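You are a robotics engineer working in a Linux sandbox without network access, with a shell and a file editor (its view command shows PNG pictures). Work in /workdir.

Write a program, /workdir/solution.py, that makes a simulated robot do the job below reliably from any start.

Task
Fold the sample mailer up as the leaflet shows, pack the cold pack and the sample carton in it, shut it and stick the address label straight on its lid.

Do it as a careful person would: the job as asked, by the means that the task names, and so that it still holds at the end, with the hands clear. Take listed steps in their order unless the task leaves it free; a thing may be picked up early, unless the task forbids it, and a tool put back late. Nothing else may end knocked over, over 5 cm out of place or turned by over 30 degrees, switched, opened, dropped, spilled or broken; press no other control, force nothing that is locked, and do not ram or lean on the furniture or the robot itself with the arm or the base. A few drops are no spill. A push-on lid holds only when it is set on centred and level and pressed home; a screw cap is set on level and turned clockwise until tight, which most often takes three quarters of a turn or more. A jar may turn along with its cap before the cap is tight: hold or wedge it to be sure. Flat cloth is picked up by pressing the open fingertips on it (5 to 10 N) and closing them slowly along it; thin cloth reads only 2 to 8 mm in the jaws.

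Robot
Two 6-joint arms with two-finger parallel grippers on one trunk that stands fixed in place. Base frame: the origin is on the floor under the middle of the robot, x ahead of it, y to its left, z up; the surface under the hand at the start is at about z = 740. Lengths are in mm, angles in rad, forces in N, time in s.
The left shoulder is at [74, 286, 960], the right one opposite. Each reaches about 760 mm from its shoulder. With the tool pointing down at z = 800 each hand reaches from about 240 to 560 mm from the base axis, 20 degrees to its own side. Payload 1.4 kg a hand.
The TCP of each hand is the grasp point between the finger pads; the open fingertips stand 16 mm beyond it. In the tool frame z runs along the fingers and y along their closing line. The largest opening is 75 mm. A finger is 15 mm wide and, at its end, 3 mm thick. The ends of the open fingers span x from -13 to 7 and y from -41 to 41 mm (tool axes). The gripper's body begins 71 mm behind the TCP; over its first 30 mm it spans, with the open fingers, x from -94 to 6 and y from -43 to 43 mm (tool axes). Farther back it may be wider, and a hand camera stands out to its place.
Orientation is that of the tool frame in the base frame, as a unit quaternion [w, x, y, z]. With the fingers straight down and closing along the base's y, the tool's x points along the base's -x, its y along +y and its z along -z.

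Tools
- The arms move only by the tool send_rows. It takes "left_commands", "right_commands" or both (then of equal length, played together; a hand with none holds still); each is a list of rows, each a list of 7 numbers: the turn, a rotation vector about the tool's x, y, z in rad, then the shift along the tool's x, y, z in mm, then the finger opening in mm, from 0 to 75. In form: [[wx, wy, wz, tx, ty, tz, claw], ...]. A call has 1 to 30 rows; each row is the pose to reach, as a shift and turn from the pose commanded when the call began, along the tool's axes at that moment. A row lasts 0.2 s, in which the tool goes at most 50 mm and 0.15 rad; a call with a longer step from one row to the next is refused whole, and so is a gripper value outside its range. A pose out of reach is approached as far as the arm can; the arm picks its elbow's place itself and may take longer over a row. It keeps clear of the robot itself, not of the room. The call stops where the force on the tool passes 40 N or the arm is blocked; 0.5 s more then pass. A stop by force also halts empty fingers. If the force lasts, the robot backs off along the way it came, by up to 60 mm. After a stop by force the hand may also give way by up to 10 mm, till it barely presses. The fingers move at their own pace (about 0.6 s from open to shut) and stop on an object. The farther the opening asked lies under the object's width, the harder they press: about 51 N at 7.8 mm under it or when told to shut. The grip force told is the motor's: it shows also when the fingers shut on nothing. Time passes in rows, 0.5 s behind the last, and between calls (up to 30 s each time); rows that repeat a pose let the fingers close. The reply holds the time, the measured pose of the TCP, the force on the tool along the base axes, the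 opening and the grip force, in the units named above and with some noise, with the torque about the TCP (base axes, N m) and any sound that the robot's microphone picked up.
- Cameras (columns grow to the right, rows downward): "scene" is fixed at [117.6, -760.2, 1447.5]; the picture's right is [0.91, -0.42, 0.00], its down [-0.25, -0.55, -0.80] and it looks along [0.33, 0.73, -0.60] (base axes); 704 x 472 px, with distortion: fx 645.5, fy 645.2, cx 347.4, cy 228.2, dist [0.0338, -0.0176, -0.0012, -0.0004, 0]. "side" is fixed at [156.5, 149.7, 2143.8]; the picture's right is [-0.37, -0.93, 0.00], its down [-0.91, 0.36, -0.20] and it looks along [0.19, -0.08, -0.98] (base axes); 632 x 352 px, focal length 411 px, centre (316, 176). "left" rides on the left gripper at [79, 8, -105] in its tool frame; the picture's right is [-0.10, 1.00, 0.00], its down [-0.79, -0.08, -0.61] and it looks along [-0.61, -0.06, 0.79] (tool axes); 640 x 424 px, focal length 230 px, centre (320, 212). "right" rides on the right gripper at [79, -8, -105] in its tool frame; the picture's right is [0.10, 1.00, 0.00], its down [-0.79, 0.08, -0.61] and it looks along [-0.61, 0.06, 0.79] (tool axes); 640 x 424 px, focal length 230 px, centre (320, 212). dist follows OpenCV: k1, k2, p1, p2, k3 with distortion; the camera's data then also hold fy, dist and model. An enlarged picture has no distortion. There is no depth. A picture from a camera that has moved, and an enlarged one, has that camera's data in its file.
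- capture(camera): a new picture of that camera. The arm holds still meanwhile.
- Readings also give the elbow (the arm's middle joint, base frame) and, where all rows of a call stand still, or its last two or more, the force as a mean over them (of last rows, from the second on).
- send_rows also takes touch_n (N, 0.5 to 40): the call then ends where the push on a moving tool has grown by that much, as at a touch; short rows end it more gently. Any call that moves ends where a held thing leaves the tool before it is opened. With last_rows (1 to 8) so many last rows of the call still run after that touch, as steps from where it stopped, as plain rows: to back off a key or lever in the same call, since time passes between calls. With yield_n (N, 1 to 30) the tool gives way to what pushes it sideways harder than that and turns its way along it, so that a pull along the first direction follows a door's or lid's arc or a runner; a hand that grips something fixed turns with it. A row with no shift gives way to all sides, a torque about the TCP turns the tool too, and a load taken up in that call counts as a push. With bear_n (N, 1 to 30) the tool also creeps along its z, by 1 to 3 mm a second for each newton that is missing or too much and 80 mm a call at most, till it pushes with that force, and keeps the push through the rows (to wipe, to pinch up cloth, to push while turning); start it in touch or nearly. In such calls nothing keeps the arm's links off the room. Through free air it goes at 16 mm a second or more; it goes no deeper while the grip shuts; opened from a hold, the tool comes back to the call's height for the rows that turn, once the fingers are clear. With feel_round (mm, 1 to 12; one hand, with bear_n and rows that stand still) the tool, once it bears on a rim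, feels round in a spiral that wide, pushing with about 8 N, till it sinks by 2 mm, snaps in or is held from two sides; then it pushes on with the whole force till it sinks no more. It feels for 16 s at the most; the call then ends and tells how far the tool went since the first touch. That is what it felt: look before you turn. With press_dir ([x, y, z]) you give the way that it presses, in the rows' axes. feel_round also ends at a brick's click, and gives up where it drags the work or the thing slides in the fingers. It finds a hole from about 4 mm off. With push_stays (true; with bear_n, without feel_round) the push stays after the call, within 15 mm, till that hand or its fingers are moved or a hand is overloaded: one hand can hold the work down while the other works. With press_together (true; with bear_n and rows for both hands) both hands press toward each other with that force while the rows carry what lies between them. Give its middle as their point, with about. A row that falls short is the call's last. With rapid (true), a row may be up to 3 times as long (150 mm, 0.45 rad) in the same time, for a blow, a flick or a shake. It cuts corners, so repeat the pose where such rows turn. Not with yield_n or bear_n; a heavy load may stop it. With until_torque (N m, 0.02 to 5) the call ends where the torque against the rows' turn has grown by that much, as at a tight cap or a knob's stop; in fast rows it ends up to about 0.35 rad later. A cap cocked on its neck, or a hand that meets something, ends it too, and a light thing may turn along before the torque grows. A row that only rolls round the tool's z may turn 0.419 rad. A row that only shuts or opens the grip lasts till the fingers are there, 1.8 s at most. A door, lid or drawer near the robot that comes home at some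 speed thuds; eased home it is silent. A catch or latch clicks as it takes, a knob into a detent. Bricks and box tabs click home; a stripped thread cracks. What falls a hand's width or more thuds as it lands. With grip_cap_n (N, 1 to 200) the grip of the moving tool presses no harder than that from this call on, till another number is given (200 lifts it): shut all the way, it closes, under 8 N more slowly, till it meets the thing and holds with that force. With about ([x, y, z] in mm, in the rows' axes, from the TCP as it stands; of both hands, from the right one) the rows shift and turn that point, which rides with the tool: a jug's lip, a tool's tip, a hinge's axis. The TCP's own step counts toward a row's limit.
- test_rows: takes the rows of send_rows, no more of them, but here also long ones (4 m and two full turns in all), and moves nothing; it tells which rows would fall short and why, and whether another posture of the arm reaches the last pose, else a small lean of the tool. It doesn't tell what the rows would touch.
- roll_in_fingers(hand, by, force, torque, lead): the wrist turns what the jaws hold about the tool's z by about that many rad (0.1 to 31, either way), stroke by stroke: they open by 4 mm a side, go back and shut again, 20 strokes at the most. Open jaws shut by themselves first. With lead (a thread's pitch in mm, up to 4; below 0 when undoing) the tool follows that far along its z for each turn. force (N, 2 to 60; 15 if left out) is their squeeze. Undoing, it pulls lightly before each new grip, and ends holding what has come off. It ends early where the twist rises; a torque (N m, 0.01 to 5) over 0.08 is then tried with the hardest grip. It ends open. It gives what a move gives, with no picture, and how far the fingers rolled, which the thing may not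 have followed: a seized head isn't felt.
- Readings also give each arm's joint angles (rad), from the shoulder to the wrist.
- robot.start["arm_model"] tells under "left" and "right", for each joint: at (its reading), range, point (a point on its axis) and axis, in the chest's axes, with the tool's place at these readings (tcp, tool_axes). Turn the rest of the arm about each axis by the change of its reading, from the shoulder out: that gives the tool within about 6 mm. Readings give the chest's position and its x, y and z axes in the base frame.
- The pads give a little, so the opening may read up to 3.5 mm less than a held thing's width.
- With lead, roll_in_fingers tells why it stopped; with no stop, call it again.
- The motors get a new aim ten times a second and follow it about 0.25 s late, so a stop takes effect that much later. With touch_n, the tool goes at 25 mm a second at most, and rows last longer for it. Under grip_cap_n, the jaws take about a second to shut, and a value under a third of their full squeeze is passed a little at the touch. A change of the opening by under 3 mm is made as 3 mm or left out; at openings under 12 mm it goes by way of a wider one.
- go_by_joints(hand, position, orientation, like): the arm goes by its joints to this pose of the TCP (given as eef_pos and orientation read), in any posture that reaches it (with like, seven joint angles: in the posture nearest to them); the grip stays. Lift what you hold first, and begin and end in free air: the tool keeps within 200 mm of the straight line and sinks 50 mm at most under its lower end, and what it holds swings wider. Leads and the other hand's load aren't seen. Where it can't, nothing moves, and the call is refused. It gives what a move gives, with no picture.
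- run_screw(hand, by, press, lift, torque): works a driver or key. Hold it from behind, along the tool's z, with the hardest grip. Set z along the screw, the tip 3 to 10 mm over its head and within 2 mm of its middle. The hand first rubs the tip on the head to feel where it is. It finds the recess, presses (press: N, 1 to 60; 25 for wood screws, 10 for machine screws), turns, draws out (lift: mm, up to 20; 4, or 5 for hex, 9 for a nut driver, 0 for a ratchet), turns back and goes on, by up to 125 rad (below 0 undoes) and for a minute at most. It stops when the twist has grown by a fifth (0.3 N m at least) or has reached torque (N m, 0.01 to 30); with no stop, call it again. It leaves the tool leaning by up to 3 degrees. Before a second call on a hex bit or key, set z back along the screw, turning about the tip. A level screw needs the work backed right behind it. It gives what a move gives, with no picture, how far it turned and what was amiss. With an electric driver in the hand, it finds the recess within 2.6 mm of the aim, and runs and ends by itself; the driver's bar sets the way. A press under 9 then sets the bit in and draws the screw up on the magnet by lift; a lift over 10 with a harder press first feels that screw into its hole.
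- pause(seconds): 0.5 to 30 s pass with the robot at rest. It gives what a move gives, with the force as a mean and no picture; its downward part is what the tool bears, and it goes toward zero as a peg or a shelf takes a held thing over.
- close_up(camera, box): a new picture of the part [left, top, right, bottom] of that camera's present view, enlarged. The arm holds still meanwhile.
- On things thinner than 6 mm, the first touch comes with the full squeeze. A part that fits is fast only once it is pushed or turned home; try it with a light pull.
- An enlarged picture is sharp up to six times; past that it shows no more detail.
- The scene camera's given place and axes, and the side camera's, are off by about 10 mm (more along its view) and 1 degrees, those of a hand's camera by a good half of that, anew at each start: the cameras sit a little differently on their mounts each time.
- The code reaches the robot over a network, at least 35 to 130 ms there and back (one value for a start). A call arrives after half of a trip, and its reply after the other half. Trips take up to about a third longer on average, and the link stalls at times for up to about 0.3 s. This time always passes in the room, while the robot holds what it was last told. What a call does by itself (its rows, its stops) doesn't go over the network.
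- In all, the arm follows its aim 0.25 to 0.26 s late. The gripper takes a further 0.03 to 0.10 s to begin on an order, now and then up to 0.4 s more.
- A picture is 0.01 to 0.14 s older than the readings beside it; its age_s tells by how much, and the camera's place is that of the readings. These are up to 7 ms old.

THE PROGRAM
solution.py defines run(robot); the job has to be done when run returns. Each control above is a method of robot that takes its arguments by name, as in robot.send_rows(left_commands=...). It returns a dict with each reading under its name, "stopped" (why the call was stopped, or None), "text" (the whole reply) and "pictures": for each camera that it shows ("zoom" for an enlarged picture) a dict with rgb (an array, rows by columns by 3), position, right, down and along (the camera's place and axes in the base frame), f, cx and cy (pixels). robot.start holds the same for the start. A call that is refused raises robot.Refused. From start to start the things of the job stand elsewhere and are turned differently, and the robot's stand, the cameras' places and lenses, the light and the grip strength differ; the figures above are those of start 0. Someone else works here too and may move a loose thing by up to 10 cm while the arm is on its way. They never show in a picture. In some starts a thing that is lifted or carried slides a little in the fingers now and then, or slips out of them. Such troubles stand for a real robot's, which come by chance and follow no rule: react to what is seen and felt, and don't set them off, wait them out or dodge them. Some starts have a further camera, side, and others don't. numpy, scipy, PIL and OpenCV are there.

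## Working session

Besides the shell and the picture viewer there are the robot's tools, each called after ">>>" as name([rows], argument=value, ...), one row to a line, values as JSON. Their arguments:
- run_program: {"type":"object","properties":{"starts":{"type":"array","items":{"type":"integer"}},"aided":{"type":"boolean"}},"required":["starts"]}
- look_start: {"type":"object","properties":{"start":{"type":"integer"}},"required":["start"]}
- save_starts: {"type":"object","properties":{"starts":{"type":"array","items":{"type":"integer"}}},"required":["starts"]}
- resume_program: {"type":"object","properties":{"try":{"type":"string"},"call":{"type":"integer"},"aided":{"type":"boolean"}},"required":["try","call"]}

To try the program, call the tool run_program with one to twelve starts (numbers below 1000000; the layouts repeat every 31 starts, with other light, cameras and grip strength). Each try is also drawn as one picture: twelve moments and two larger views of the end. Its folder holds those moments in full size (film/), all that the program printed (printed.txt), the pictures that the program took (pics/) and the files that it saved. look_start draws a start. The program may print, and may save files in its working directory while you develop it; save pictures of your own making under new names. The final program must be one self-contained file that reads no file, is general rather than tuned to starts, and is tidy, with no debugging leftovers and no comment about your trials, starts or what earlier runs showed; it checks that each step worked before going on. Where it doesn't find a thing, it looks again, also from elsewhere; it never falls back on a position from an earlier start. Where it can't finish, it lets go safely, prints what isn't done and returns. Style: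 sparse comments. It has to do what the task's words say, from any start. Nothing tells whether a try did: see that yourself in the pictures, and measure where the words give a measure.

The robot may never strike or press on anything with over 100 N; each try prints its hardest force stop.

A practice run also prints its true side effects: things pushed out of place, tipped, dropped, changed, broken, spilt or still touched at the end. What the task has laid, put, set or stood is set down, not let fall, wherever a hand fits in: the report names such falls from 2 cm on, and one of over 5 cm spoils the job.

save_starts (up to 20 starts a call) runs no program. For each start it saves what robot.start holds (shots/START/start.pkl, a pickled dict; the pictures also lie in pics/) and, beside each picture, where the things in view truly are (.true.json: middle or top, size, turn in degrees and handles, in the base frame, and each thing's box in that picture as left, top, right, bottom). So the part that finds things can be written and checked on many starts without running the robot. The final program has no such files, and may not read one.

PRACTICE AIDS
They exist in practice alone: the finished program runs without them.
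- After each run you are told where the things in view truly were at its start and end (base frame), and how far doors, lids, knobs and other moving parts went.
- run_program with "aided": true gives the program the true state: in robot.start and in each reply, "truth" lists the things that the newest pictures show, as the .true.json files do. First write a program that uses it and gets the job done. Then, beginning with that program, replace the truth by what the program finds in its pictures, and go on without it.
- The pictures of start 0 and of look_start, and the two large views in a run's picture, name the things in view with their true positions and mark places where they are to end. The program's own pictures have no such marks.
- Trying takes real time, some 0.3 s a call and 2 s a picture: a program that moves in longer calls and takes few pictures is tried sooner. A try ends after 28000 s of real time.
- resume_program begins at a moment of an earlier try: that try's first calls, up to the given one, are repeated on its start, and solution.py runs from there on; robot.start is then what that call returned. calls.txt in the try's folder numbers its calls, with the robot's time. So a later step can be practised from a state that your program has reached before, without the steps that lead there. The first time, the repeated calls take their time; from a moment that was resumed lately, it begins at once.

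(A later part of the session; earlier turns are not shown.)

```bash
cd /workdir; ls; wc -l src/*.py; cat src/a_geom.py src/b_arm.py
```

```text
dev
pics
runs
shots
solution.py
src
src_old
start0
tmp
   209 src/a_geom.py
   200 src/b_arm.py
   269 src/c_vis.py
   109 src/d_cal.py
    72 src/e_box.py
   161 src/e_fit.py
   140 src/f_room.py
    72 src/f_way.py
   236 src/g_bench.py
   240 src/h_setup.py
   343 src/i_fold.py
    86 src/j_pack.py
   107 src/k_shut.py
   119 src/l_label.py
    39 src/m_run.py
  2402 total
"""Folds the sample mailer, packs it, shuts it and sticks the address label on its lid."""
import contextlib
import functools

import cv2
import numpy as np
from scipy.sparse.csgraph import dijkstra
from scipy.spatial.transform import Rotation

HANDS = ("left", "right")
SIDE = {"left": 1, "right": -1}
TABLE = 740.0
CARD = 2.7
UP = np.array([0.0, 0.0, 1.0])


class Trouble(Exception):
    """A step that could not be done."""


class Miss(Trouble):
    """A try that went wrong and has left the hand free for another."""


# ---------------------------------------------------------------- geometry

def vec(*v):
    return np.array(v, float)


def unit(v):
    return np.asarray(v, float) / np.linalg.norm(v)


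def rot(v):
    return cv2.Rodrigues(np.asarray(v, float))[0]


def rotvec(R):
    return Rotation.from_matrix(R).as_rotvec()


def rx(deg):
    return rot([np.radians(deg), 0, 0])


def ry(deg):
    return rot([0, np.radians(deg), 0])


def rz(deg):
    return rot([0, 0, np.radians(deg)])


def pose(R=np.eye(3), p=(0, 0, 0)):
    T = np.eye(4)
    T[:3, :3], T[:3, 3] = R, p
    return T


def shift(*p):
    return pose(p=p)


def twist(v):
    return pose(rot(v[:3]), v[3:6])


def inv(T):
    return pose(T[:3, :3].T, -T[:3, :3].T @ T[:3, 3])


def tf(T, X):
    return np.asarray(X, float) @ T[:3, :3].T + T[:3, 3]


def flat(x, y, yaw, z=TABLE):
    return pose(rz(yaw), (x, y, z))


def about(point, R):
    return shift(*point) @ pose(R) @ shift(*-vec(*point))


def raised(T, height):
    return shift(0, 0, height) @ T


def backed(T, distance):
    return T @ shift(0, 0, -distance)


def yaw_of(T):
    return np.degrees(np.arctan2(T[1, 0], T[0, 0]))


def wrap(deg, period=360):
    return (deg + period / 2) % period - period / 2


def between(A, B, s):
    return pose(A[:3, :3] @ rot(s * rotvec(A[:3, :3].T @ B[:3, :3])), A[:3, 3] + s * (B[:3, 3] - A[:3, 3]))


def apart(A, B):
    return np.linalg.norm(B[:3, 3] - A[:3, 3]), np.linalg.norm(rotvec(A[:3, :3].T @ B[:3, :3]))


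def best(options):
    """The option with the highest score, which comes first in it."""
    return max(options, key=lambda option: option[0])


def line(A, B, step, turn=0.11):
    d, a = apart(A, B)
    n = max(1, int(np.ceil(max(d / step, a / turn))))
    return [between(A, B, (i + 1) / n) for i in range(n)]


# ---------------------------------------------------------------- arm kinematics
# Poses are those of the tip frame: tool axes, origin between the ends of the fingers.

LOW = vec(-2.583, -1.536, 0.035, -1.536, 0.035, -2.059)
HIGH = vec(3.019, 2.059, 3.054, 1.536, 3.107, 2.059)
Q0 = vec(0, 0, np.pi / 2, np.pi / 2, np.pi / 2, 0)
JOINTS = np.array([[0, 0, 0], [20, 0, 0], [20, 0, 264], [265, 0, 324], [265, 0, 250], [265, 0, 214.7]], float)
MASSES = ((1, 1.47, (20, 0, 132)), (2, 0.98, (140, 0, 318)), (3, 0.47, (295, 0, 272)),
          (4, 0.40, (265, 0, 245)), (5, 0.65, (265, 0, 170)))
DOWN = np.diag([-1.0, 1.0, -1.0])
TIP = shift(0, 0, 16)
STIFFNESS = vec(80, 80, 80, 10, 10, 10)


def shoulder(hand):
    return vec(60, 300 * SIDE[hand], 960)


def links(hand, q):
    """The links' displacements from the reference posture, and the joints' points and axes."""
    s = SIDE[hand]
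    axes = np.array([[0, 0, -s], [0, 1, 0], [0, 1, 0], [0, 1, 0], [s, 0, 0], [0, 0, s]], float)
    T, frames, points, dirs = pose(p=shoulder(hand)), [], [], []
    for P, axis, angle in zip(JOINTS, axes, q - Q0):
        points.append(tf(T, P))
        dirs.append(T[:3, :3] @ axis)
        R = rot(axis * angle)
        T = T @ pose(R, P - R @ P)
        frames.append(T)
    return frames, np.array(points), np.array(dirs)


def forward(hand, q):
    return links(hand, q)[0][-1] @ pose(DOWN, (221, 0, 67.7))


def inverse(hand, T):
    s, R = SIDE[hand], T[:3, :3]
    W = T[:3, 3] - 44 * R[:, 0] - 182.3 * R[:, 2] - shoulder(hand)
    azimuth = np.arctan2(W[1], W[0])
    L = rot([0, 0, -azimuth]) @ R @ DOWN
    pitch, lean, roll = np.arctan2(L[0, 2], L[2, 2]), -np.arcsin(np.clip(L[1, 2], -1, 1)), np.arctan2(L[1, 0], L[1, 1])
    r, z = np.hypot(W[0], W[1]) - 20 + 74 * np.sin(pitch), W[2] + 74 * np.cos(pitch)
    upper, lower = 264, np.hypot(245, 60)
    cosine = (r * r + z * z - upper ** 2 - lower ** 2) / (2 * upper * lower)
    if abs(cosine) > 1:
        return None
    bend = np.arccos(cosine)
    q2 = np.arctan2(r, z) - np.arctan2(lower * np.sin(bend), upper + lower * np.cos(bend))
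    q3 = bend - np.arctan2(245, 60)
    return vec(-s * azimuth, q2, q3, pitch - q2 - q3, s * lean, s * roll) + Q0


def margin(hand, T):
    """How far, in rad, the joints stay from their ends (and the elbow from straight) at this pose."""
    q = inverse(hand, T)
    return -1.0 if q is None else min((q - LOW).min(), (HIGH - q).min(), q[2] - 0.45)


def swing(hand, A, B):
    """The poses from A to B with all joints turning evenly."""
    a, b = inverse(hand, A), inverse(hand, B)
    if a is None or b is None:
        raise Trouble(f"the {hand} hand does not reach {B[:3, 3].round()}")
    n = int(max(abs(b - a).max() / 0.11, apart(A, B)[0] / 40)) + 1
    return [forward(hand, a + (b - a) * (i + 1) / n) for i in range(n)]


def gravity(hand, q):
    frames, points, dirs = links(hand, q)
    torque = np.zeros(6)
    for k, mass, centre in MASSES:
        arm = tf(frames[k], centre) - points[:k + 1]
        torque[:k + 1] += 9.81e-3 * mass * (arm[:, 0] * dirs[:k + 1, 1] - arm[:, 1] * dirs[:k + 1, 0])
    return torque


def jacobian(hand, q):
    """Metres of tip travel per rad, one row a joint."""
    frames, points, dirs = links(hand, q)
    return np.cross(dirs, tf(frames[-1], (221, 0, 67.7)) - points) / 1000


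def camera_mount(hand):
    s = SIDE[hand]
    z = unit([-0.6103, -0.0593 * s, 0.79])
    x = vec(-0.0973 * s, 0.9953, 0)
    x = unit(x - z * (x @ z))
    return pose(np.stack([x, np.cross(z, x), z], 1) @ rx(0.08), (79.1, 7.6 * s, -121.1))


# ---------------------------------------------------------------- motion

FLEX = np.radians([0, 0.05, 0.1, 0.38, 0.6, 0])
LASH = np.radians([0.175, 0.11, 0.03, 0.095, 0.125, 0.12])


class Arm:
    """One arm: its calibration, and commands that lead the joints by their friction."""

    def __init__(self, hand):
        self.hand = hand
        self.offsets = np.zeros(6)
        self.base = np.eye(4)
        self.mount = camera_mount(hand)
        self.friction = np.ones(6)
        self.bias = vec(0, -4, 2, 0, 0, 0) / 1000
        self.sense = np.zeros(6)
        self.claw, self.astray = 75.0, False
        self.q = self.aim = self.command = self.goal = None
        self.force = np.zeros(3)
        self.gap = 75.0

    def band(self, q):
        return self.friction * vec(7, 3 + 2.2 * abs(gravity(self.hand, q)[1]), 13, 15, 14.5, 15.5) / 1000

    def error(self, q, sense):
        return self.offsets + FLEX * gravity(self.hand, q) - LASH * sense

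    def true(self, q=None):
        q = self.q if q is None else q
        return self.base @ forward(self.hand, q + self.error(q, self.sense))

    def solids(self):
        """Boxes round the fingers, the gripper, its camera and the links."""
        q, half = self.q + self.error(self.q, self.sense), self.gap / 2
        T, frames = self.true(), [self.base @ F for F in links(self.hand, q)[0]]
        fingers = [solid(T, (back, s * (half - 1), -far), (8, s * (half + thick), -near)) for s in (-1, 1)
                   for back, thick, near, far in ((-14, 8, -1, 18), (-28, 14, 18, 42), (-62, 22, 42, 87))]
        return fingers + [
            solid(T, (-94, -52, -125), (6, 52, -80)), solid(T, (-80, -36, -230), (-8, 36, -125)),
            solid(T, (6, -22, -138), (96, 22, -108)), solid(frames[3], (230, -38, 220), (325, 38, 360)),
            solid(frames[2], (-20, -38, 240), (290, 38, 360)), solid(frames[1], (-25, -45, -40), (65, 45, 290))]

    def solve(self, T):
        q = inverse(self.hand, inv(self.base) @ T)
        if q is None:
            raise Trouble(f"the {self.hand} hand does not reach {T[:3, 3].round()}")
        return q - self.error(q, 0)

    def lead(self, T, force):
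        """The joint command that brings the tip to T and makes it push with the force."""
        q = self.solve(T)
        step = q + LASH * self.sense - self.aim
        self.sense = np.where(step * self.sense < -0.0015, -self.sense, np.where(self.sense == 0, np.sign(step), self.sense))
        q = q + LASH * self.sense
        self.aim = np.where((q - self.aim) * self.sense > 0, q, self.aim)
        self.goal, self.force = T, force
        push = jacobian(self.hand, q) @ force / STIFFNESS
        return np.clip(q + self.band(q) * self.sense + self.bias + push, LOW + 0.005, HIGH - 0.005)

    def learn(self, travel):
        """Refines the friction of the joints that have just run freely."""
        lag = self.command - self.q
        wrong = lag - self.band(self.q) * self.sense - self.bias
        ran = (travel * self.sense > 0.02) & (abs(wrong) < 0.02)
        self.friction += np.where(ran, 0.15 * wrong * self.sense * self.friction / self.band(self.q), 0)
        self.bias += np.where(ran, 0.15 * wrong, 0)


class Rig:
    """Both arms and the cameras."""

    def __init__(self, robot):
        self.robot = robot
        self.arms = {hand: Arm(hand) for hand in HANDS}
        self.mounts = {name: np.eye(4) for name in robot.start["pictures"] if name not in HANDS}
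        self.gains = {name: grey_gains(picture["rgb"]) for name, picture in robot.start["pictures"].items()}
        self.heard = ""
        self.take(robot.start)
        for hand, arm in self.arms.items():
            arm.aim = arm.command = arm.q
            arm.goal = arm.true()
        self.lenses = {name: View(picture, name, self) for name, picture in robot.start["pictures"].items()}

    def take(self, reply):
        self.reply = reply
        self.heard += "".join(row for row in reply["text"].splitlines() if row.startswith("heard"))
        for hand, arm in self.arms.items():
            arm.q = np.delete(reply[hand + "_joint angles"], 2)
            arm.gap = reply[hand + "_finger_gap"]

    def tip(self, hand):
        return self.arms[hand].true()

    def shortfall(self, hand):
        """The force that would still be needed to bring the tip to its goal."""
        arm = self.arms[hand]
        J = jacobian(hand, arm.q)
        give = 1000 * J.T @ (J / STIFFNESS[:, None])
        return np.linalg.solve(give + 1.5 * np.eye(3), (arm.goal - arm.true())[:3, 3])

    def jump(self, hand, T):
        """Goes by the joints; this also tells the commanded pose anew."""
        arm = self.arms[hand]
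        q = arm.solve(T)
        tcp = forward(hand, q) @ inv(TIP)
        self.take(self.robot.go_by_joints(
            hand=hand, position=tcp[:3, 3].tolist(), like=np.insert(q, 2, 0).tolist(),
            orientation=np.roll(Rotation.from_matrix(tcp[:3, :3]).as_quat(), 1).tolist()))
        arm.command, arm.aim, arm.goal, arm.force = q, arm.q, T, np.zeros(3)
        arm.sense, arm.astray = np.sign(q - arm.q), False

    def send(self, commands, **options):
        """Plays joint commands, each with an opening, as rows of both hands together."""
        count = max(len(c) for c in commands.values())
        last = {hand: (self.arms[hand].command, self.arms[hand].claw) for hand in commands}
        steps = []
        for i in range(count):
            now = {hand: c[min(i, len(c) - 1)] for hand, c in commands.items()}
            spans = [apart(forward(h, last[h][0]) @ inv(TIP), forward(h, now[h][0]) @ inv(TIP)) for h in now]
            n = int(max(max(d / 46, a / 0.138) for d, a in spans)) + 1
            for k in range(1, n + 1):
                steps.append({h: (last[h][0] + (now[h][0] - last[h][0]) * k / n, now[h][1]) for h in now})
            last = now
        for i in range(0, len(steps), 30):
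            chunk, rows = steps[i:i + 30], {}
            for hand in commands:
                origin = TIP @ inv(forward(hand, self.arms[hand].command))
                moves = [(origin @ forward(hand, s[hand][0]) @ inv(TIP), s[hand][1]) for s in chunk]
                rows[hand + "_commands"] = [[*rotvec(D[:3, :3]).tolist(), *D[:3, 3].tolist(), float(c)] for D, c in moves]
            self.take(self.robot.send_rows(**rows, **options))
            for hand in commands:
                self.arms[hand].command, self.arms[hand].claw = chunk[-1][hand]
            halted = [hand for hand in commands if self.reply["stopped"] or f"{hand} hand out of reach" in self.reply["text"]]
            for arm in map(self.arms.get, halted):
                lag = 0 if self.reply["stopped"] else arm.band(arm.q) * arm.sense + arm.bias
                arm.command, arm.aim, arm.goal, arm.astray = arm.q + lag, arm.q, arm.true(), True
            if halted:
                return False
        return True

    def follow(self, hand, legs, free=False, brace=None, **options):
        """Moves the hand through legs made by to(); the hand named as brace pushes back."""
        arm, rows, pushes = self.arms[hand], [], []
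        arm.aim, claw = arm.q if free else arm.aim, arm.claw
        for T, step, force, opening, hold in legs:
            T = arm.goal if T is None else T
            claw, begin = claw if opening is None else opening, arm.force
            poses = line(arm.goal, T, step, min(0.11, 0.02 + 0.006 * step)) if step else swing(hand, arm.goal, T)
            poses = poses if len(poses) > 1 or np.linalg.norm(force - begin) < 4 else poses * 2
            for i, P in enumerate(poses):
                rows.append((arm.lead(P, begin + (force - begin) * (i + 1) / len(poses)), claw))
                pushes.append(arm.force)
            rows += rows[-1:] * hold
            pushes += pushes[-1:] * hold
        commands = {hand: rows}
        if brace:
            holder = self.arms[brace]
            commands[brace] = [(holder.lead(holder.goal, vec(*(-0.55 * push[:2]), holder.force[2])), holder.claw) for push in pushes]
        done = self.send(commands, **options)
        if done and free:
            arm.learn(rows[-1][0] - rows[max(0, len(rows) - 4)][0])
        return done

    def settle(self, hand, within=1.0):
        """Takes out what is left of the error in free air."""
        arm = self.arms[hand]
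        for _ in range(3):
            if np.linalg.norm(arm.true()[:3, 3] - arm.goal[:3, 3]) < within:
                break
            left = arm.solve(arm.goal) + LASH * arm.sense - arm.q
            turn = (left * arm.sense < 0) & (abs(left) > 0.002)
            arm.sense = np.where(turn, -arm.sense, arm.sense)
            arm.aim = arm.solve(arm.goal) + LASH * arm.sense
            turned = arm.aim + 0.9 * arm.band(arm.q) * arm.sense + arm.bias
            self.send({hand: [(np.where(turn, turned, arm.command + np.clip(left, -0.02, 0.02)), arm.claw)] * 2})

    def look(self, camera):
        return View(self.robot.capture(camera=camera)["pictures"][camera], camera, self)

    def zoom(self, camera, points):
        """An enlarged picture that takes in the points, or None where the camera does not face them."""
        lens = self.lenses[camera]
        place = self.tip(camera) @ self.arms[camera].mount if camera in HANDS else self.mounts[camera] @ lens.told
        X = tf(inv(place), points)
        uv, size = lens.pixels(X), vec(*lens.size)
        if np.mean((X[:, 2] > 20) & lens.inside(uv)) < 0.2:
            return None
        low, high = np.clip(uv.min(0), 0, size), np.clip(uv.max(0), 0, size)
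        half = size * np.clip(((high - low) / size).max(), 0.2, 1) / 2
        middle = np.clip((low + high) / 2, half, size - half)
        box = np.r_[middle - half, middle + half].round().astype(int).tolist()
        return View(self.robot.close_up(camera=camera, box=box)["pictures"]["zoom"], camera, self)


def to(T=None, step=30, force=(0, 0, 0), claw=None, hold=0):
    """A leg of a path: its end, mm a row (0: by the joints), the push at its end, the opening, rows of rest."""
    return T, step, vec(*force), claw, hold
```

```bash
cd /workdir; cat src/g_bench.py src/h_setup.py
```

```text
# ---------------------------------------------------------------- working on the mailer

# N mm a degree that the creases take while they spring.
STIFF = {"front": 5.5, "back": 5.5, "lid": 4.7, "tuck": 4.4, "ear": 1.7, "outer": 3.5, "top": 3.5, "inner": 3.5, "wing": 3.2}
FINGER = np.array([(x, s * (3 + 0.2 * d), -d) for d in range(0, 50, 2) for s in (-1, 1) for x in (7, 0, -8 - 0.2 * d)], float)


def insisting(failure, tries=3):
    """Makes a step that tells whether it has worked be repeated until it has."""
    def wrap_step(step):
        @functools.wraps(step)
        def repeated(*args):
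            for _ in range(tries):
                with contextlib.suppress(Miss):
                    if step(*args):
                        return
            raise Trouble(failure)
        return repeated
    return wrap_step


def other(hand):
    return HANDS[hand == "left"]


def hinged(y, angle):
    return about((0, y, 0), rx(angle))


def against(panel, angles, x, y, *attitude):
    """The pose in which the shut fingers touch the panel's outer face at this place."""
    T = tool(spot(panel, angles, x, y, 0), *attitude)
    F = frame(panel, angles)
    points, outline = tf(inv(F) @ T, FINGER), PANELS[panel][3].astype(np.float32)
    depth = max([z for x, y, z in points if cv2.pointPolygonTest(outline, (x, y), False) >= 0], default=0)
    return shift(*(-depth * F[:3, 2])) @ T


class Bench:
    """Moves given in the mailer's frame for the left hand; the right hand makes their mirror image."""

    def __init__(self, robot):
        self.rig, self.room = Rig(robot), Room()
        self.M, self.angles = None, dict.fromkeys(CREASES, 0.0)
        self.survey, self.things = Survey(self.rig), {}
        self.stages, self.sites, self.swept, self.watching = None, None, None, set()

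    def moment(self, crease, angle):
        """What it takes to bend a crease this far from where it rests."""
        return STIFF[crease.split()[-1]] * max(0, min(angle - self.angles[crease], 0.443 * angle + 5))

    def bent(self, crease, angle):
        """Notes the set that a crease keeps after being bent this far."""
        self.angles[crease] = max(self.angles[crease], 0.557 * (angle - 9))

    def axes(self, hand):
        return self.M[:3, :3] * (SIDE[hand], 1, 1)

    def place(self, hand, T):
        return self.M @ for_hand(hand, T)

    def tip(self, hand):
        return for_hand(hand, inv(self.M) @ self.rig.tip(hand))

    def goal(self, hand):
        return for_hand(hand, inv(self.M) @ self.rig.arms[hand].goal)

    def gap(self, hand):
        return self.rig.arms[hand].gap

    def pinches(self, hand):
        """Whether the shut fingers have card between them."""
        return self.rig.arms[hand].claw == 0 and 1 < self.gap(hand) < 12

    def do(self, hand, legs, free=False, braced=False, **options):
        """Follows legs; when braced, the other hand pushes back as it holds the mailer."""
        legs = [(None if T is None else self.place(hand, T), step, self.axes(hand) @ force, claw, hold)
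                for T, step, force, claw, hold in legs]
        return self.rig.follow(hand, legs, free, other(hand) if braced else None, **options)

    def solids(self, hand, but=None):
        """All that this hand has to keep clear of."""
        return [TABLETOP] + self.room.solids(but) + mailer_solids(self.M, self.angles) + self.rig.arms[other(hand)].solids()

    def carry(self, hand, T, load=None, claw=None):
        """Takes the hand through free air to a pose given in the base frame; tells whether it has got there."""
        arm, idle, self.watching = self.rig.arms[hand], self.watching - {hand}, set()
        for watcher in idle:
            self.travel(watcher, park(watcher))
        if arm.astray:
            with contextlib.suppress(self.rig.robot.Refused):
                self.rig.jump(hand, arm.goal)
        gap = round(max(arm.gap, claw or 0))
        way = plan_way(hand, arm.goal, T, self.solids(hand), gap, load)
        return self.rig.follow(hand, [to(P, 0, claw=claw) for P in way] + [to()], free=True)

    def travel(self, hand, T, claw=None):
        there = max(apart(T, self.rig.arms[hand].goal)) < 0.01 and claw in (None, self.rig.arms[hand].claw)
        if not (there or self.carry(hand, T, claw=claw) or self.carry(hand, T, claw=claw)):
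            raise Trouble(f"the {hand} hand was stopped on its way")

    def approach(self, hand, claw, start, *legs):
        """Travels to a pose in the mailer's frame and goes on from there, still in free air."""
        self.travel(hand, self.place(hand, start), claw)
        if not self.do(hand, legs, free=True) or apart(self.tip(hand), self.goal(hand))[0] > 12:
            self.do(hand, [to(leg[0], 12) for leg in legs[-2::-1] if leg[0] is not None] + [to(start, 15)])
            self.look([hand])
            raise Miss(f"something is in the {hand} hand's way")

    def eased(self, hand):
        """Legs that take the push off."""
        return [to(force=self.axes(hand).T @ self.rig.arms[hand].force * 0.4), to()]

    @insisting("the mailer could not be held down")
    def hold(self, hand, T, force):
        """Sets the shut fingers down at T and bears on it."""
        self.lift_off(hand)
        self.approach(hand, 0, raised(T, 45), to(raised(T, 12), 20))
        return self.do(hand, [to(T, 4), to(force=-force / 2 * UP), to(force=-force * UP, hold=1)])

    def lift_off(self, hand, height=30):
        if self.rig.arms[hand].force.any():
            self.do(hand, self.eased(hand) + [to(raised(self.goal(hand), height), 12)])

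    def let_go(self, hand, claw=30, distance=75):
        self.do(hand, self.eased(hand) + [to(claw=claw, hold=3), to(backed(self.goal(hand), distance), 12)], grip_cap_n=200)

    def sweep(self, hand, stages, step=5):
        """Follows stages of (pose, panel axes, push in those axes), adding what the push falls short."""
        extra = np.zeros(3)
        for stage in stages:
            self.do(hand, [to(T, step, R @ (push + extra)) for T, R, push in stage], braced=True)
            _, R, push = stage[-1]
            short = R.T @ self.axes(hand).T @ self.rig.shortfall(hand)
            extra = np.clip(extra + 0.8 * short, (-2, -2, -0.6 * push[2]), (2, 2, 2 + 0.6 * push[2]))

    def next_site(self):
        self.sites.pop(0)
        return self.sites[0]

    def move_on(self, hand, press=12):
        """Slides the mailer to the site of the next stage with the hand that holds it."""
        site = self.next_site()
        for _ in range(2):
            distance, turn = apart(self.M, site)
            if distance > 9 or turn > 0.05:
                self.travel(other(hand), park(other(hand)))
                grip = pose(self.goal(hand)[:3, :3], self.tip(hand)[:3, 3])
                there = for_hand(hand, inv(self.M) @ site @ for_hand(hand, grip))
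                self.do(hand, [to(force=-UP), to(there, 7, -UP), to(force=-press * UP, hold=1)])
                self.M = site
                self.look([other(hand)])

    def lookout(self, hand, headings=(15, 30, 0, 45)):
        """Takes the hand to where its camera sees the mailer from the side and above."""
        options = []
        for k, heading in enumerate(headings):
            for back, height in ((105, 215), (140, 200), (70, 250)):
                T = self.place(hand, shift(0, 20, 0) @ pose(rz(heading)) @ tool((-back, 0, height), 0, 22))
                options.append((ease(hand, [T], self.solids(hand), hull(60)) - k / 30 - abs(back - 105) / 700, T))
        T, watching, self.watching = best(options)[1], self.watching, set()
        if apart(T, self.rig.arms[hand].goal)[0] > 30:
            self.travel(hand, T, 60)
        self.watching = watching | {hand}

    def pictures(self, room):
        points = np.vstack([mailer_points(self.M, self.angles) + d for d in room * np.vstack([np.eye(3), -np.eye(3)[:2]])])
        return [view for view in (self.rig.zoom(name, points) for name in (*HANDS, *self.rig.mounts)) if view]

    def look(self, hands, *loose):
        """Finds the mailer's place and angles anew; the hands named are free to go and look.

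        With no hand free, unclear pictures leave all as it was expected.
        """
        for far, headings in ((False, (15, 30, 0, 45)), (True, (15, 30, 0, 45)), (True, (60, 75, 45))):
            for hand in hands:
                self.lookout(hand, headings)
            M, angles, share = fit_mailer(self.pictures(130 if far else 35), self.M, self.angles, loose, far)
            if share > 0.52:
                self.M, self.angles = M, angles
            if share > 0.52 or not hands:
                return
        raise Trouble("the mailer does not lie as expected")


class StandIn:
    """A rig that moves nothing, on which all goes well, and which notes the poses asked of it."""

    def __init__(self):
        self.arms, self.poses, self.heard = {hand: Arm(hand) for hand in HANDS}, [], ""
        for hand, arm in self.arms.items():
            arm.goal = park(hand)

    def follow(self, hand, legs, *_, **__):
        arm = self.arms[hand]
        for T, _, force, claw, _ in legs:
            arm.goal, arm.claw = arm.goal if T is None else T, arm.claw if claw is None else claw
            arm.force, arm.gap, self.heard = force, max(arm.claw, CARD), "click"
            if not any(h == hand and max(apart(P, arm.goal) * vec(1, 100)) < 14 for h, P, _ in self.poses):
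                self.poses.append((hand, arm.goal, round(arm.claw)))
        return True

    def tip(self, hand):
        return self.arms[hand].goal

    def shortfall(self, hand):
        return np.zeros(3)

    def settle(self, *_):
        pass


class Rehearsal(Bench):
    """Goes through the folding without the robot, to learn the poses of each stage and the room that it takes."""

    def __init__(self, steps):
        self.rig, self.M, self.angles = StandIn(), np.eye(4), dict.fromkeys(CREASES, 0.0)
        self.stages = [(self.rig.poses, mailer_points(self.M, self.angles))]
        for step in steps:
            step(self)

    def next_site(self):
        self.rig.poses = [(hand, arm.goal, round(arm.claw)) for hand, arm in self.rig.arms.items() if arm.force.any()]
        self.stages.append((self.rig.poses, mailer_points(self.M, self.angles)))
        return self.M

    def travel(self, hand, T, claw=None):
        self.rig.follow(hand, [to(T, claw=claw)])

    def lookout(self, *_):
        pass

    def look(self, *_):
        pass


# ---------------------------------------------------------------- making ready

LABEL, GOODS = "address label", ("cold pack", "sample carton")


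def calibrate(b, count):
    """Measures arms and cameras on the blank where it lies; tells whether it has lain still meanwhile."""
    b.survey.moved(b.M)
    b.survey.add_fixed()
    for hand in HANDS:
        b.survey.tour(hand, count, b.solids(hand))
        b.travel(hand, park(hand))
    b.survey.add_fixed()
    if not b.survey.solve():
        return False
    b.M = b.survey.blank()
    return True


def views_of_table(b):
    views = [b.rig.look(name) for name in b.rig.mounts]
    for hand in HANDS:
        b.travel(hand, aimed((300, 130 * SIDE[hand], 910), -75 * SIDE[hand], 10), 60)
        views.append(b.rig.look(hand))
        b.travel(hand, park(hand))
    return views


@insisting("the flat mailer could not be found")
def find_mailer(b):
    b.M = search_blank(b.rig.lenses.values() if b.M is None else views_of_table(b))[1]
    return calibrate(b, 6)


def note(b, name, T):
    _, length, width, height = THINGS[name]
    place = flat(*T[:2, 3], wrap(yaw_of(T) + 90, 180) - 90)
    b.things[name] = raised(place, height)
    if name == LABEL:
        b.room.blocks["feeder"] = Block(place @ shift(0, 61, 0), (60, 59), height)
    else:
        b.room.blocks[name] = Block(place, (length / 2, width / 2), 2 * height)


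def likely_places(b, hand, name, views):
    """Where to look for a thing: where it was last seen, round that, where other pictures show it, then all over."""
    if name in b.things:
        last = b.things[name][:2, 3]
        yield from (last + out * unit(last - shoulder(hand)[:2]) for out in (0, -80, 80))
        b.travel(hand, park(hand))
        views = [b.rig.look(camera) for camera in b.rig.mounts]
    yield from (T[:2, 3] for T in (sighting(view, name) for view in views) if T is not None)
    yield from (vec(x, y * SIDE[hand]) for y in (330, 500, 160, 0) for x in (300, 450, 600))


def find(b, name, views=()):
    """Finds a loose thing and measures its pose from close by."""
    hand = "right" if name == LABEL else "left"
    for place in likely_places(b, hand, name, views):
        for _ in range(3):
            above = overlook(b.solids(hand), hand, vec(*place, TABLE + THINGS[name][3]), 110)
            if above is None:
                break
            b.travel(hand, above, 60)
            T = sighting(b.rig.look(hand), name)
            if T is None:
                break
            if np.linalg.norm(T[:2, 3] - place) < 45:
                return note(b, name, T)
            place = T[:2, 3]
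    raise Trouble(f"the {name} could not be found")


def survey_room(b):
    for hand in HANDS:
        b.rig.jump(hand, park(hand))
    find_mailer(b)
    views = views_of_table(b)
    clear, edge = find_leaflet(views)
    if clear > 0.15:
        b.room.blocks["leaflet"] = Block(edge @ shift(150, 0, 0), (150, 240), 260)
    clear, edge = find_table_edge(views)
    if clear > 0.1:
        b.room.edge = edge
    find(b, LABEL, views)
    b.travel("right", park("right"))
    for name in GOODS:
        find(b, name, views)


def rate_site(room, poses, mailer, M):
    """About 1 where the joints, the arms and the mailer all have ample room with the mailer at M, under 0 where not."""
    joints = (min(margin(hand, M @ T) for hand, T, _ in poses) - 0.05) / 0.25
    if joints < 0:
        return joints - 2
    arms = np.vstack([body(hand, inverse(hand, M @ T), hull(claw)) for hand, T, claw in poses])
    fixed = [block.solid() for name, block in room.blocks.items() if name not in GOODS]
    rates = np.minimum(1, [joints, distances(arms, fixed) / 28, distances(arms, [BEAM]) / 25, distances(mailer, fixed) / 18 + 0.2,
                           room.inland(tf(M, (0, -85, 0))[:2]) / 20])
    return rates.min() + rates.mean() / 3 - abs(yaw_of(M) + 90) / 200


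def pushed_away(M):
    return M @ shift(0, max(0, 400 - M[0, 3]), 0)


def slid(mailer, before, after):
    return np.vstack([tf(between(before, after, s), mailer) for s in (0.33, 0.67, 1)])


def note_swept(b):
    """Notes what hands and mailer will sweep over near the table."""
    swept = []
    for (poses, mailer), before, site in zip(b.stages, b.sites[:1] + b.sites, b.sites):
        swept += [slid(mailer, before, site)] + [tf(site @ T, hull(claw)) for _, T, claw in poses]
    b.swept = np.vstack([points[points[:, 2] < TABLE + 32] for points in swept])


def choose_sites(b):
    """Finds the best place for each stage of the folding."""
    places = [flat(x, y, yaw) for x in range(345, 436, 15) for y in range(-60, 221, 20) for yaw in (-100, -90, -80)]
    b.stages = Rehearsal([raise_walls, fold_ears, roll_sides, fold_flaps, shut_lid]).stages

    def rate(k, before, M):
        return rate_site(b.room, b.stages[k][0], slid(b.stages[k][1], before, M), M) - apart(before, M)[0] / 1500

    first = best((min(rate(0, M, M), rate(1, M, M), rate(2, M, pushed_away(M))), M) for M in places)[1]
    b.sites = [first, first, pushed_away(first)]
    for k in range(3, len(b.stages)):
        b.sites.append(best((rate(k, b.sites[-1], M), M) for M in places)[1])
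    note_swept(b)


GRIP = tool((3, 0, -6), 0, 29)


def grasp(b, T, solids):
    """How easy the better grasp of a thing at T is, and the thing's pose turned to suit it."""
    turned = [T @ pose(rz(flip)) for flip in (0, 180)]
    return best((ease("left", [P @ GRIP, raised(P @ GRIP, 60)], solids, hull(75, 24)), P) for P in turned)


def free_spot(b, name):
    """The best move of a thing, in a straight line over the table, to where it is out of the way and easy to grasp."""
    T, block = b.things[name], b.room.blocks[name]
    rim = np.pad(edge_points([rectangle(-1, 1, -1, 1) * block.half], 10)[0], ((0, 0), (0, 1)))
    others = [beside for key, beside in b.room.blocks.items() if key != name]
    blank, options = mailer_points(b.M, b.angles), []
    for x in range(280, 640, 20):
        for y in np.arange(max(520, *(b.things[good][1, 3] for good in GOODS)), 180, -20):
            move = shift(x - T[0, 3], y - T[1, 3], 0)
            way = [Block(between(block.place, move @ block.place, s), block.half, 0) for s in np.linspace(0.2, 1, 9)]
            rims = np.array([tf(step.place, rim) for step in way])
            passing = min(*(beside.beside(rims).min() for beside in others), *(step.beside(blank).min() for step in way))
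            room = min(beside.beside(rims[-1]).min() for beside in others)
            if b.room.inland(rims[-1, :, :2]).min() > 15:
                options.append((200 * min(0.6, grasp(b, move @ T, b.room.solids(name))[0]) + 6 * min(passing, 15) + 2 * min(room, 40)
                                + 5 * min(way[-1].beside(b.swept).min(), 30) - np.linalg.norm(move[:3, 3]) / 8, move))
    return best(options)[1]


def slide(b, name, move):
    """Slides a thing over the table with the fingertips on its top."""
    top = b.things[name][:3, 3] + THINGS[name][3] * UP
    poses = [reaching("left", top + s * move[:3, 3], 0) for s in np.linspace(0, 1, 5)]
    drag = 2.5 * unit(move[:3, 3])
    b.travel("left", raised(poses[0], 45), 0)
    b.rig.follow("left", [to(raised(poses[0], 10), 15)], free=True)
    b.rig.follow("left", [to(poses[0], 4), to(force=-5 * UP, hold=1), *[to(P, 8, drag - 5 * UP) for P in poses[1:]],
                          to(force=-2 * UP), to(), to(raised(poses[-1], 40), 15)])
    note(b, name, move @ b.things[name])
    find(b, name)


def well_placed(b, name):
    return b.room.blocks[name].beside(b.swept).min() > 14 and grasp(b, b.things[name], b.room.solids(name))[0] > 0.25


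def clear_goods(b):
    """Slides the goods out of the way of the folding, and to where the hand can take them."""
    for name in 3 * sorted(GOODS, key=lambda good: -b.things[good][1, 3]):
        if not well_placed(b, name):
            move = free_spot(b, name)
            if np.linalg.norm(move[:3, 3]) > 12:
                slide(b, name, move)


@insisting("the flat mailer was lost from sight")
def locate_blank(b, hand):
    above = overlook(b.solids(hand), hand, tf(b.M, (0, 30, 0)))
    b.travel(hand, park(hand) if above is None else above, 60)
    view = b.rig.look(hand)
    found = find_blank(view, b.M)
    b.M = levelled(view.pose @ found[0]) if found else search_blank(views_of_table(b))[1]
    return found is not None


def push_blank(b):
    """Makes the first stroke of the best way to the site."""
    for seat, side, path in plan_strokes(b.room, b.M, b.sites[1]):
        hand, poses = stroke_poses(b.room, b.M, seat, side, path)
        if hand:
            break
    else:
        raise Trouble("the flat mailer cannot be pushed into place")
    b.travel(other(hand), park(other(hand)))
    b.travel(hand, poses[0], 0)
    b.rig.follow(hand, [to(raised(poses[1], 14), 20), to(poses[1], 5)], free=True)
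    b.M = b.M @ flat(*path[-1, :2], np.degrees(path[-1, 2]), 0)
    pushes = [to(B, 9, 1.6 * unit((B - A)[:3, 3]) - 3.5 * UP) for A, B in zip(poses[1:], poses[2:])]
    clear = shift(*8 * b.M[:3, :2] @ side) @ poses[-1]
    if b.rig.follow(hand, [to(force=-3.5 * UP), *pushes, to(force=pushes[-1][2])]):
        short = np.clip((poses[-1] - b.rig.tip(hand))[:2, 3], -10, 10)
        b.rig.follow(hand, [to(shift(*short, 0) @ poses[-1], 5, pushes[-1][2], hold=1), to(clear, 8), to(raised(clear, 60), 20)])
    locate_blank(b, hand)


def on_site(b, within):
    distance, turn = apart(b.M, b.sites[1])
    return distance < within and 160 * turn < within


@insisting("the flat mailer does not come into place", 4)
def place_blank(b):
    clear_goods(b)
    locate_blank(b, "left")
    for within in range(10, 40, 2):
        if not on_site(b, within):
            push_blank(b)
    if not on_site(b, 45):
        return False
    b.sites[0] = b.M
    note_swept(b)
    for name in GOODS:
        find(b, name)
    clear_goods(b)
    b.travel("left", park("left"))
    return calibrate(b, 2) and on_site(b, 50)
```

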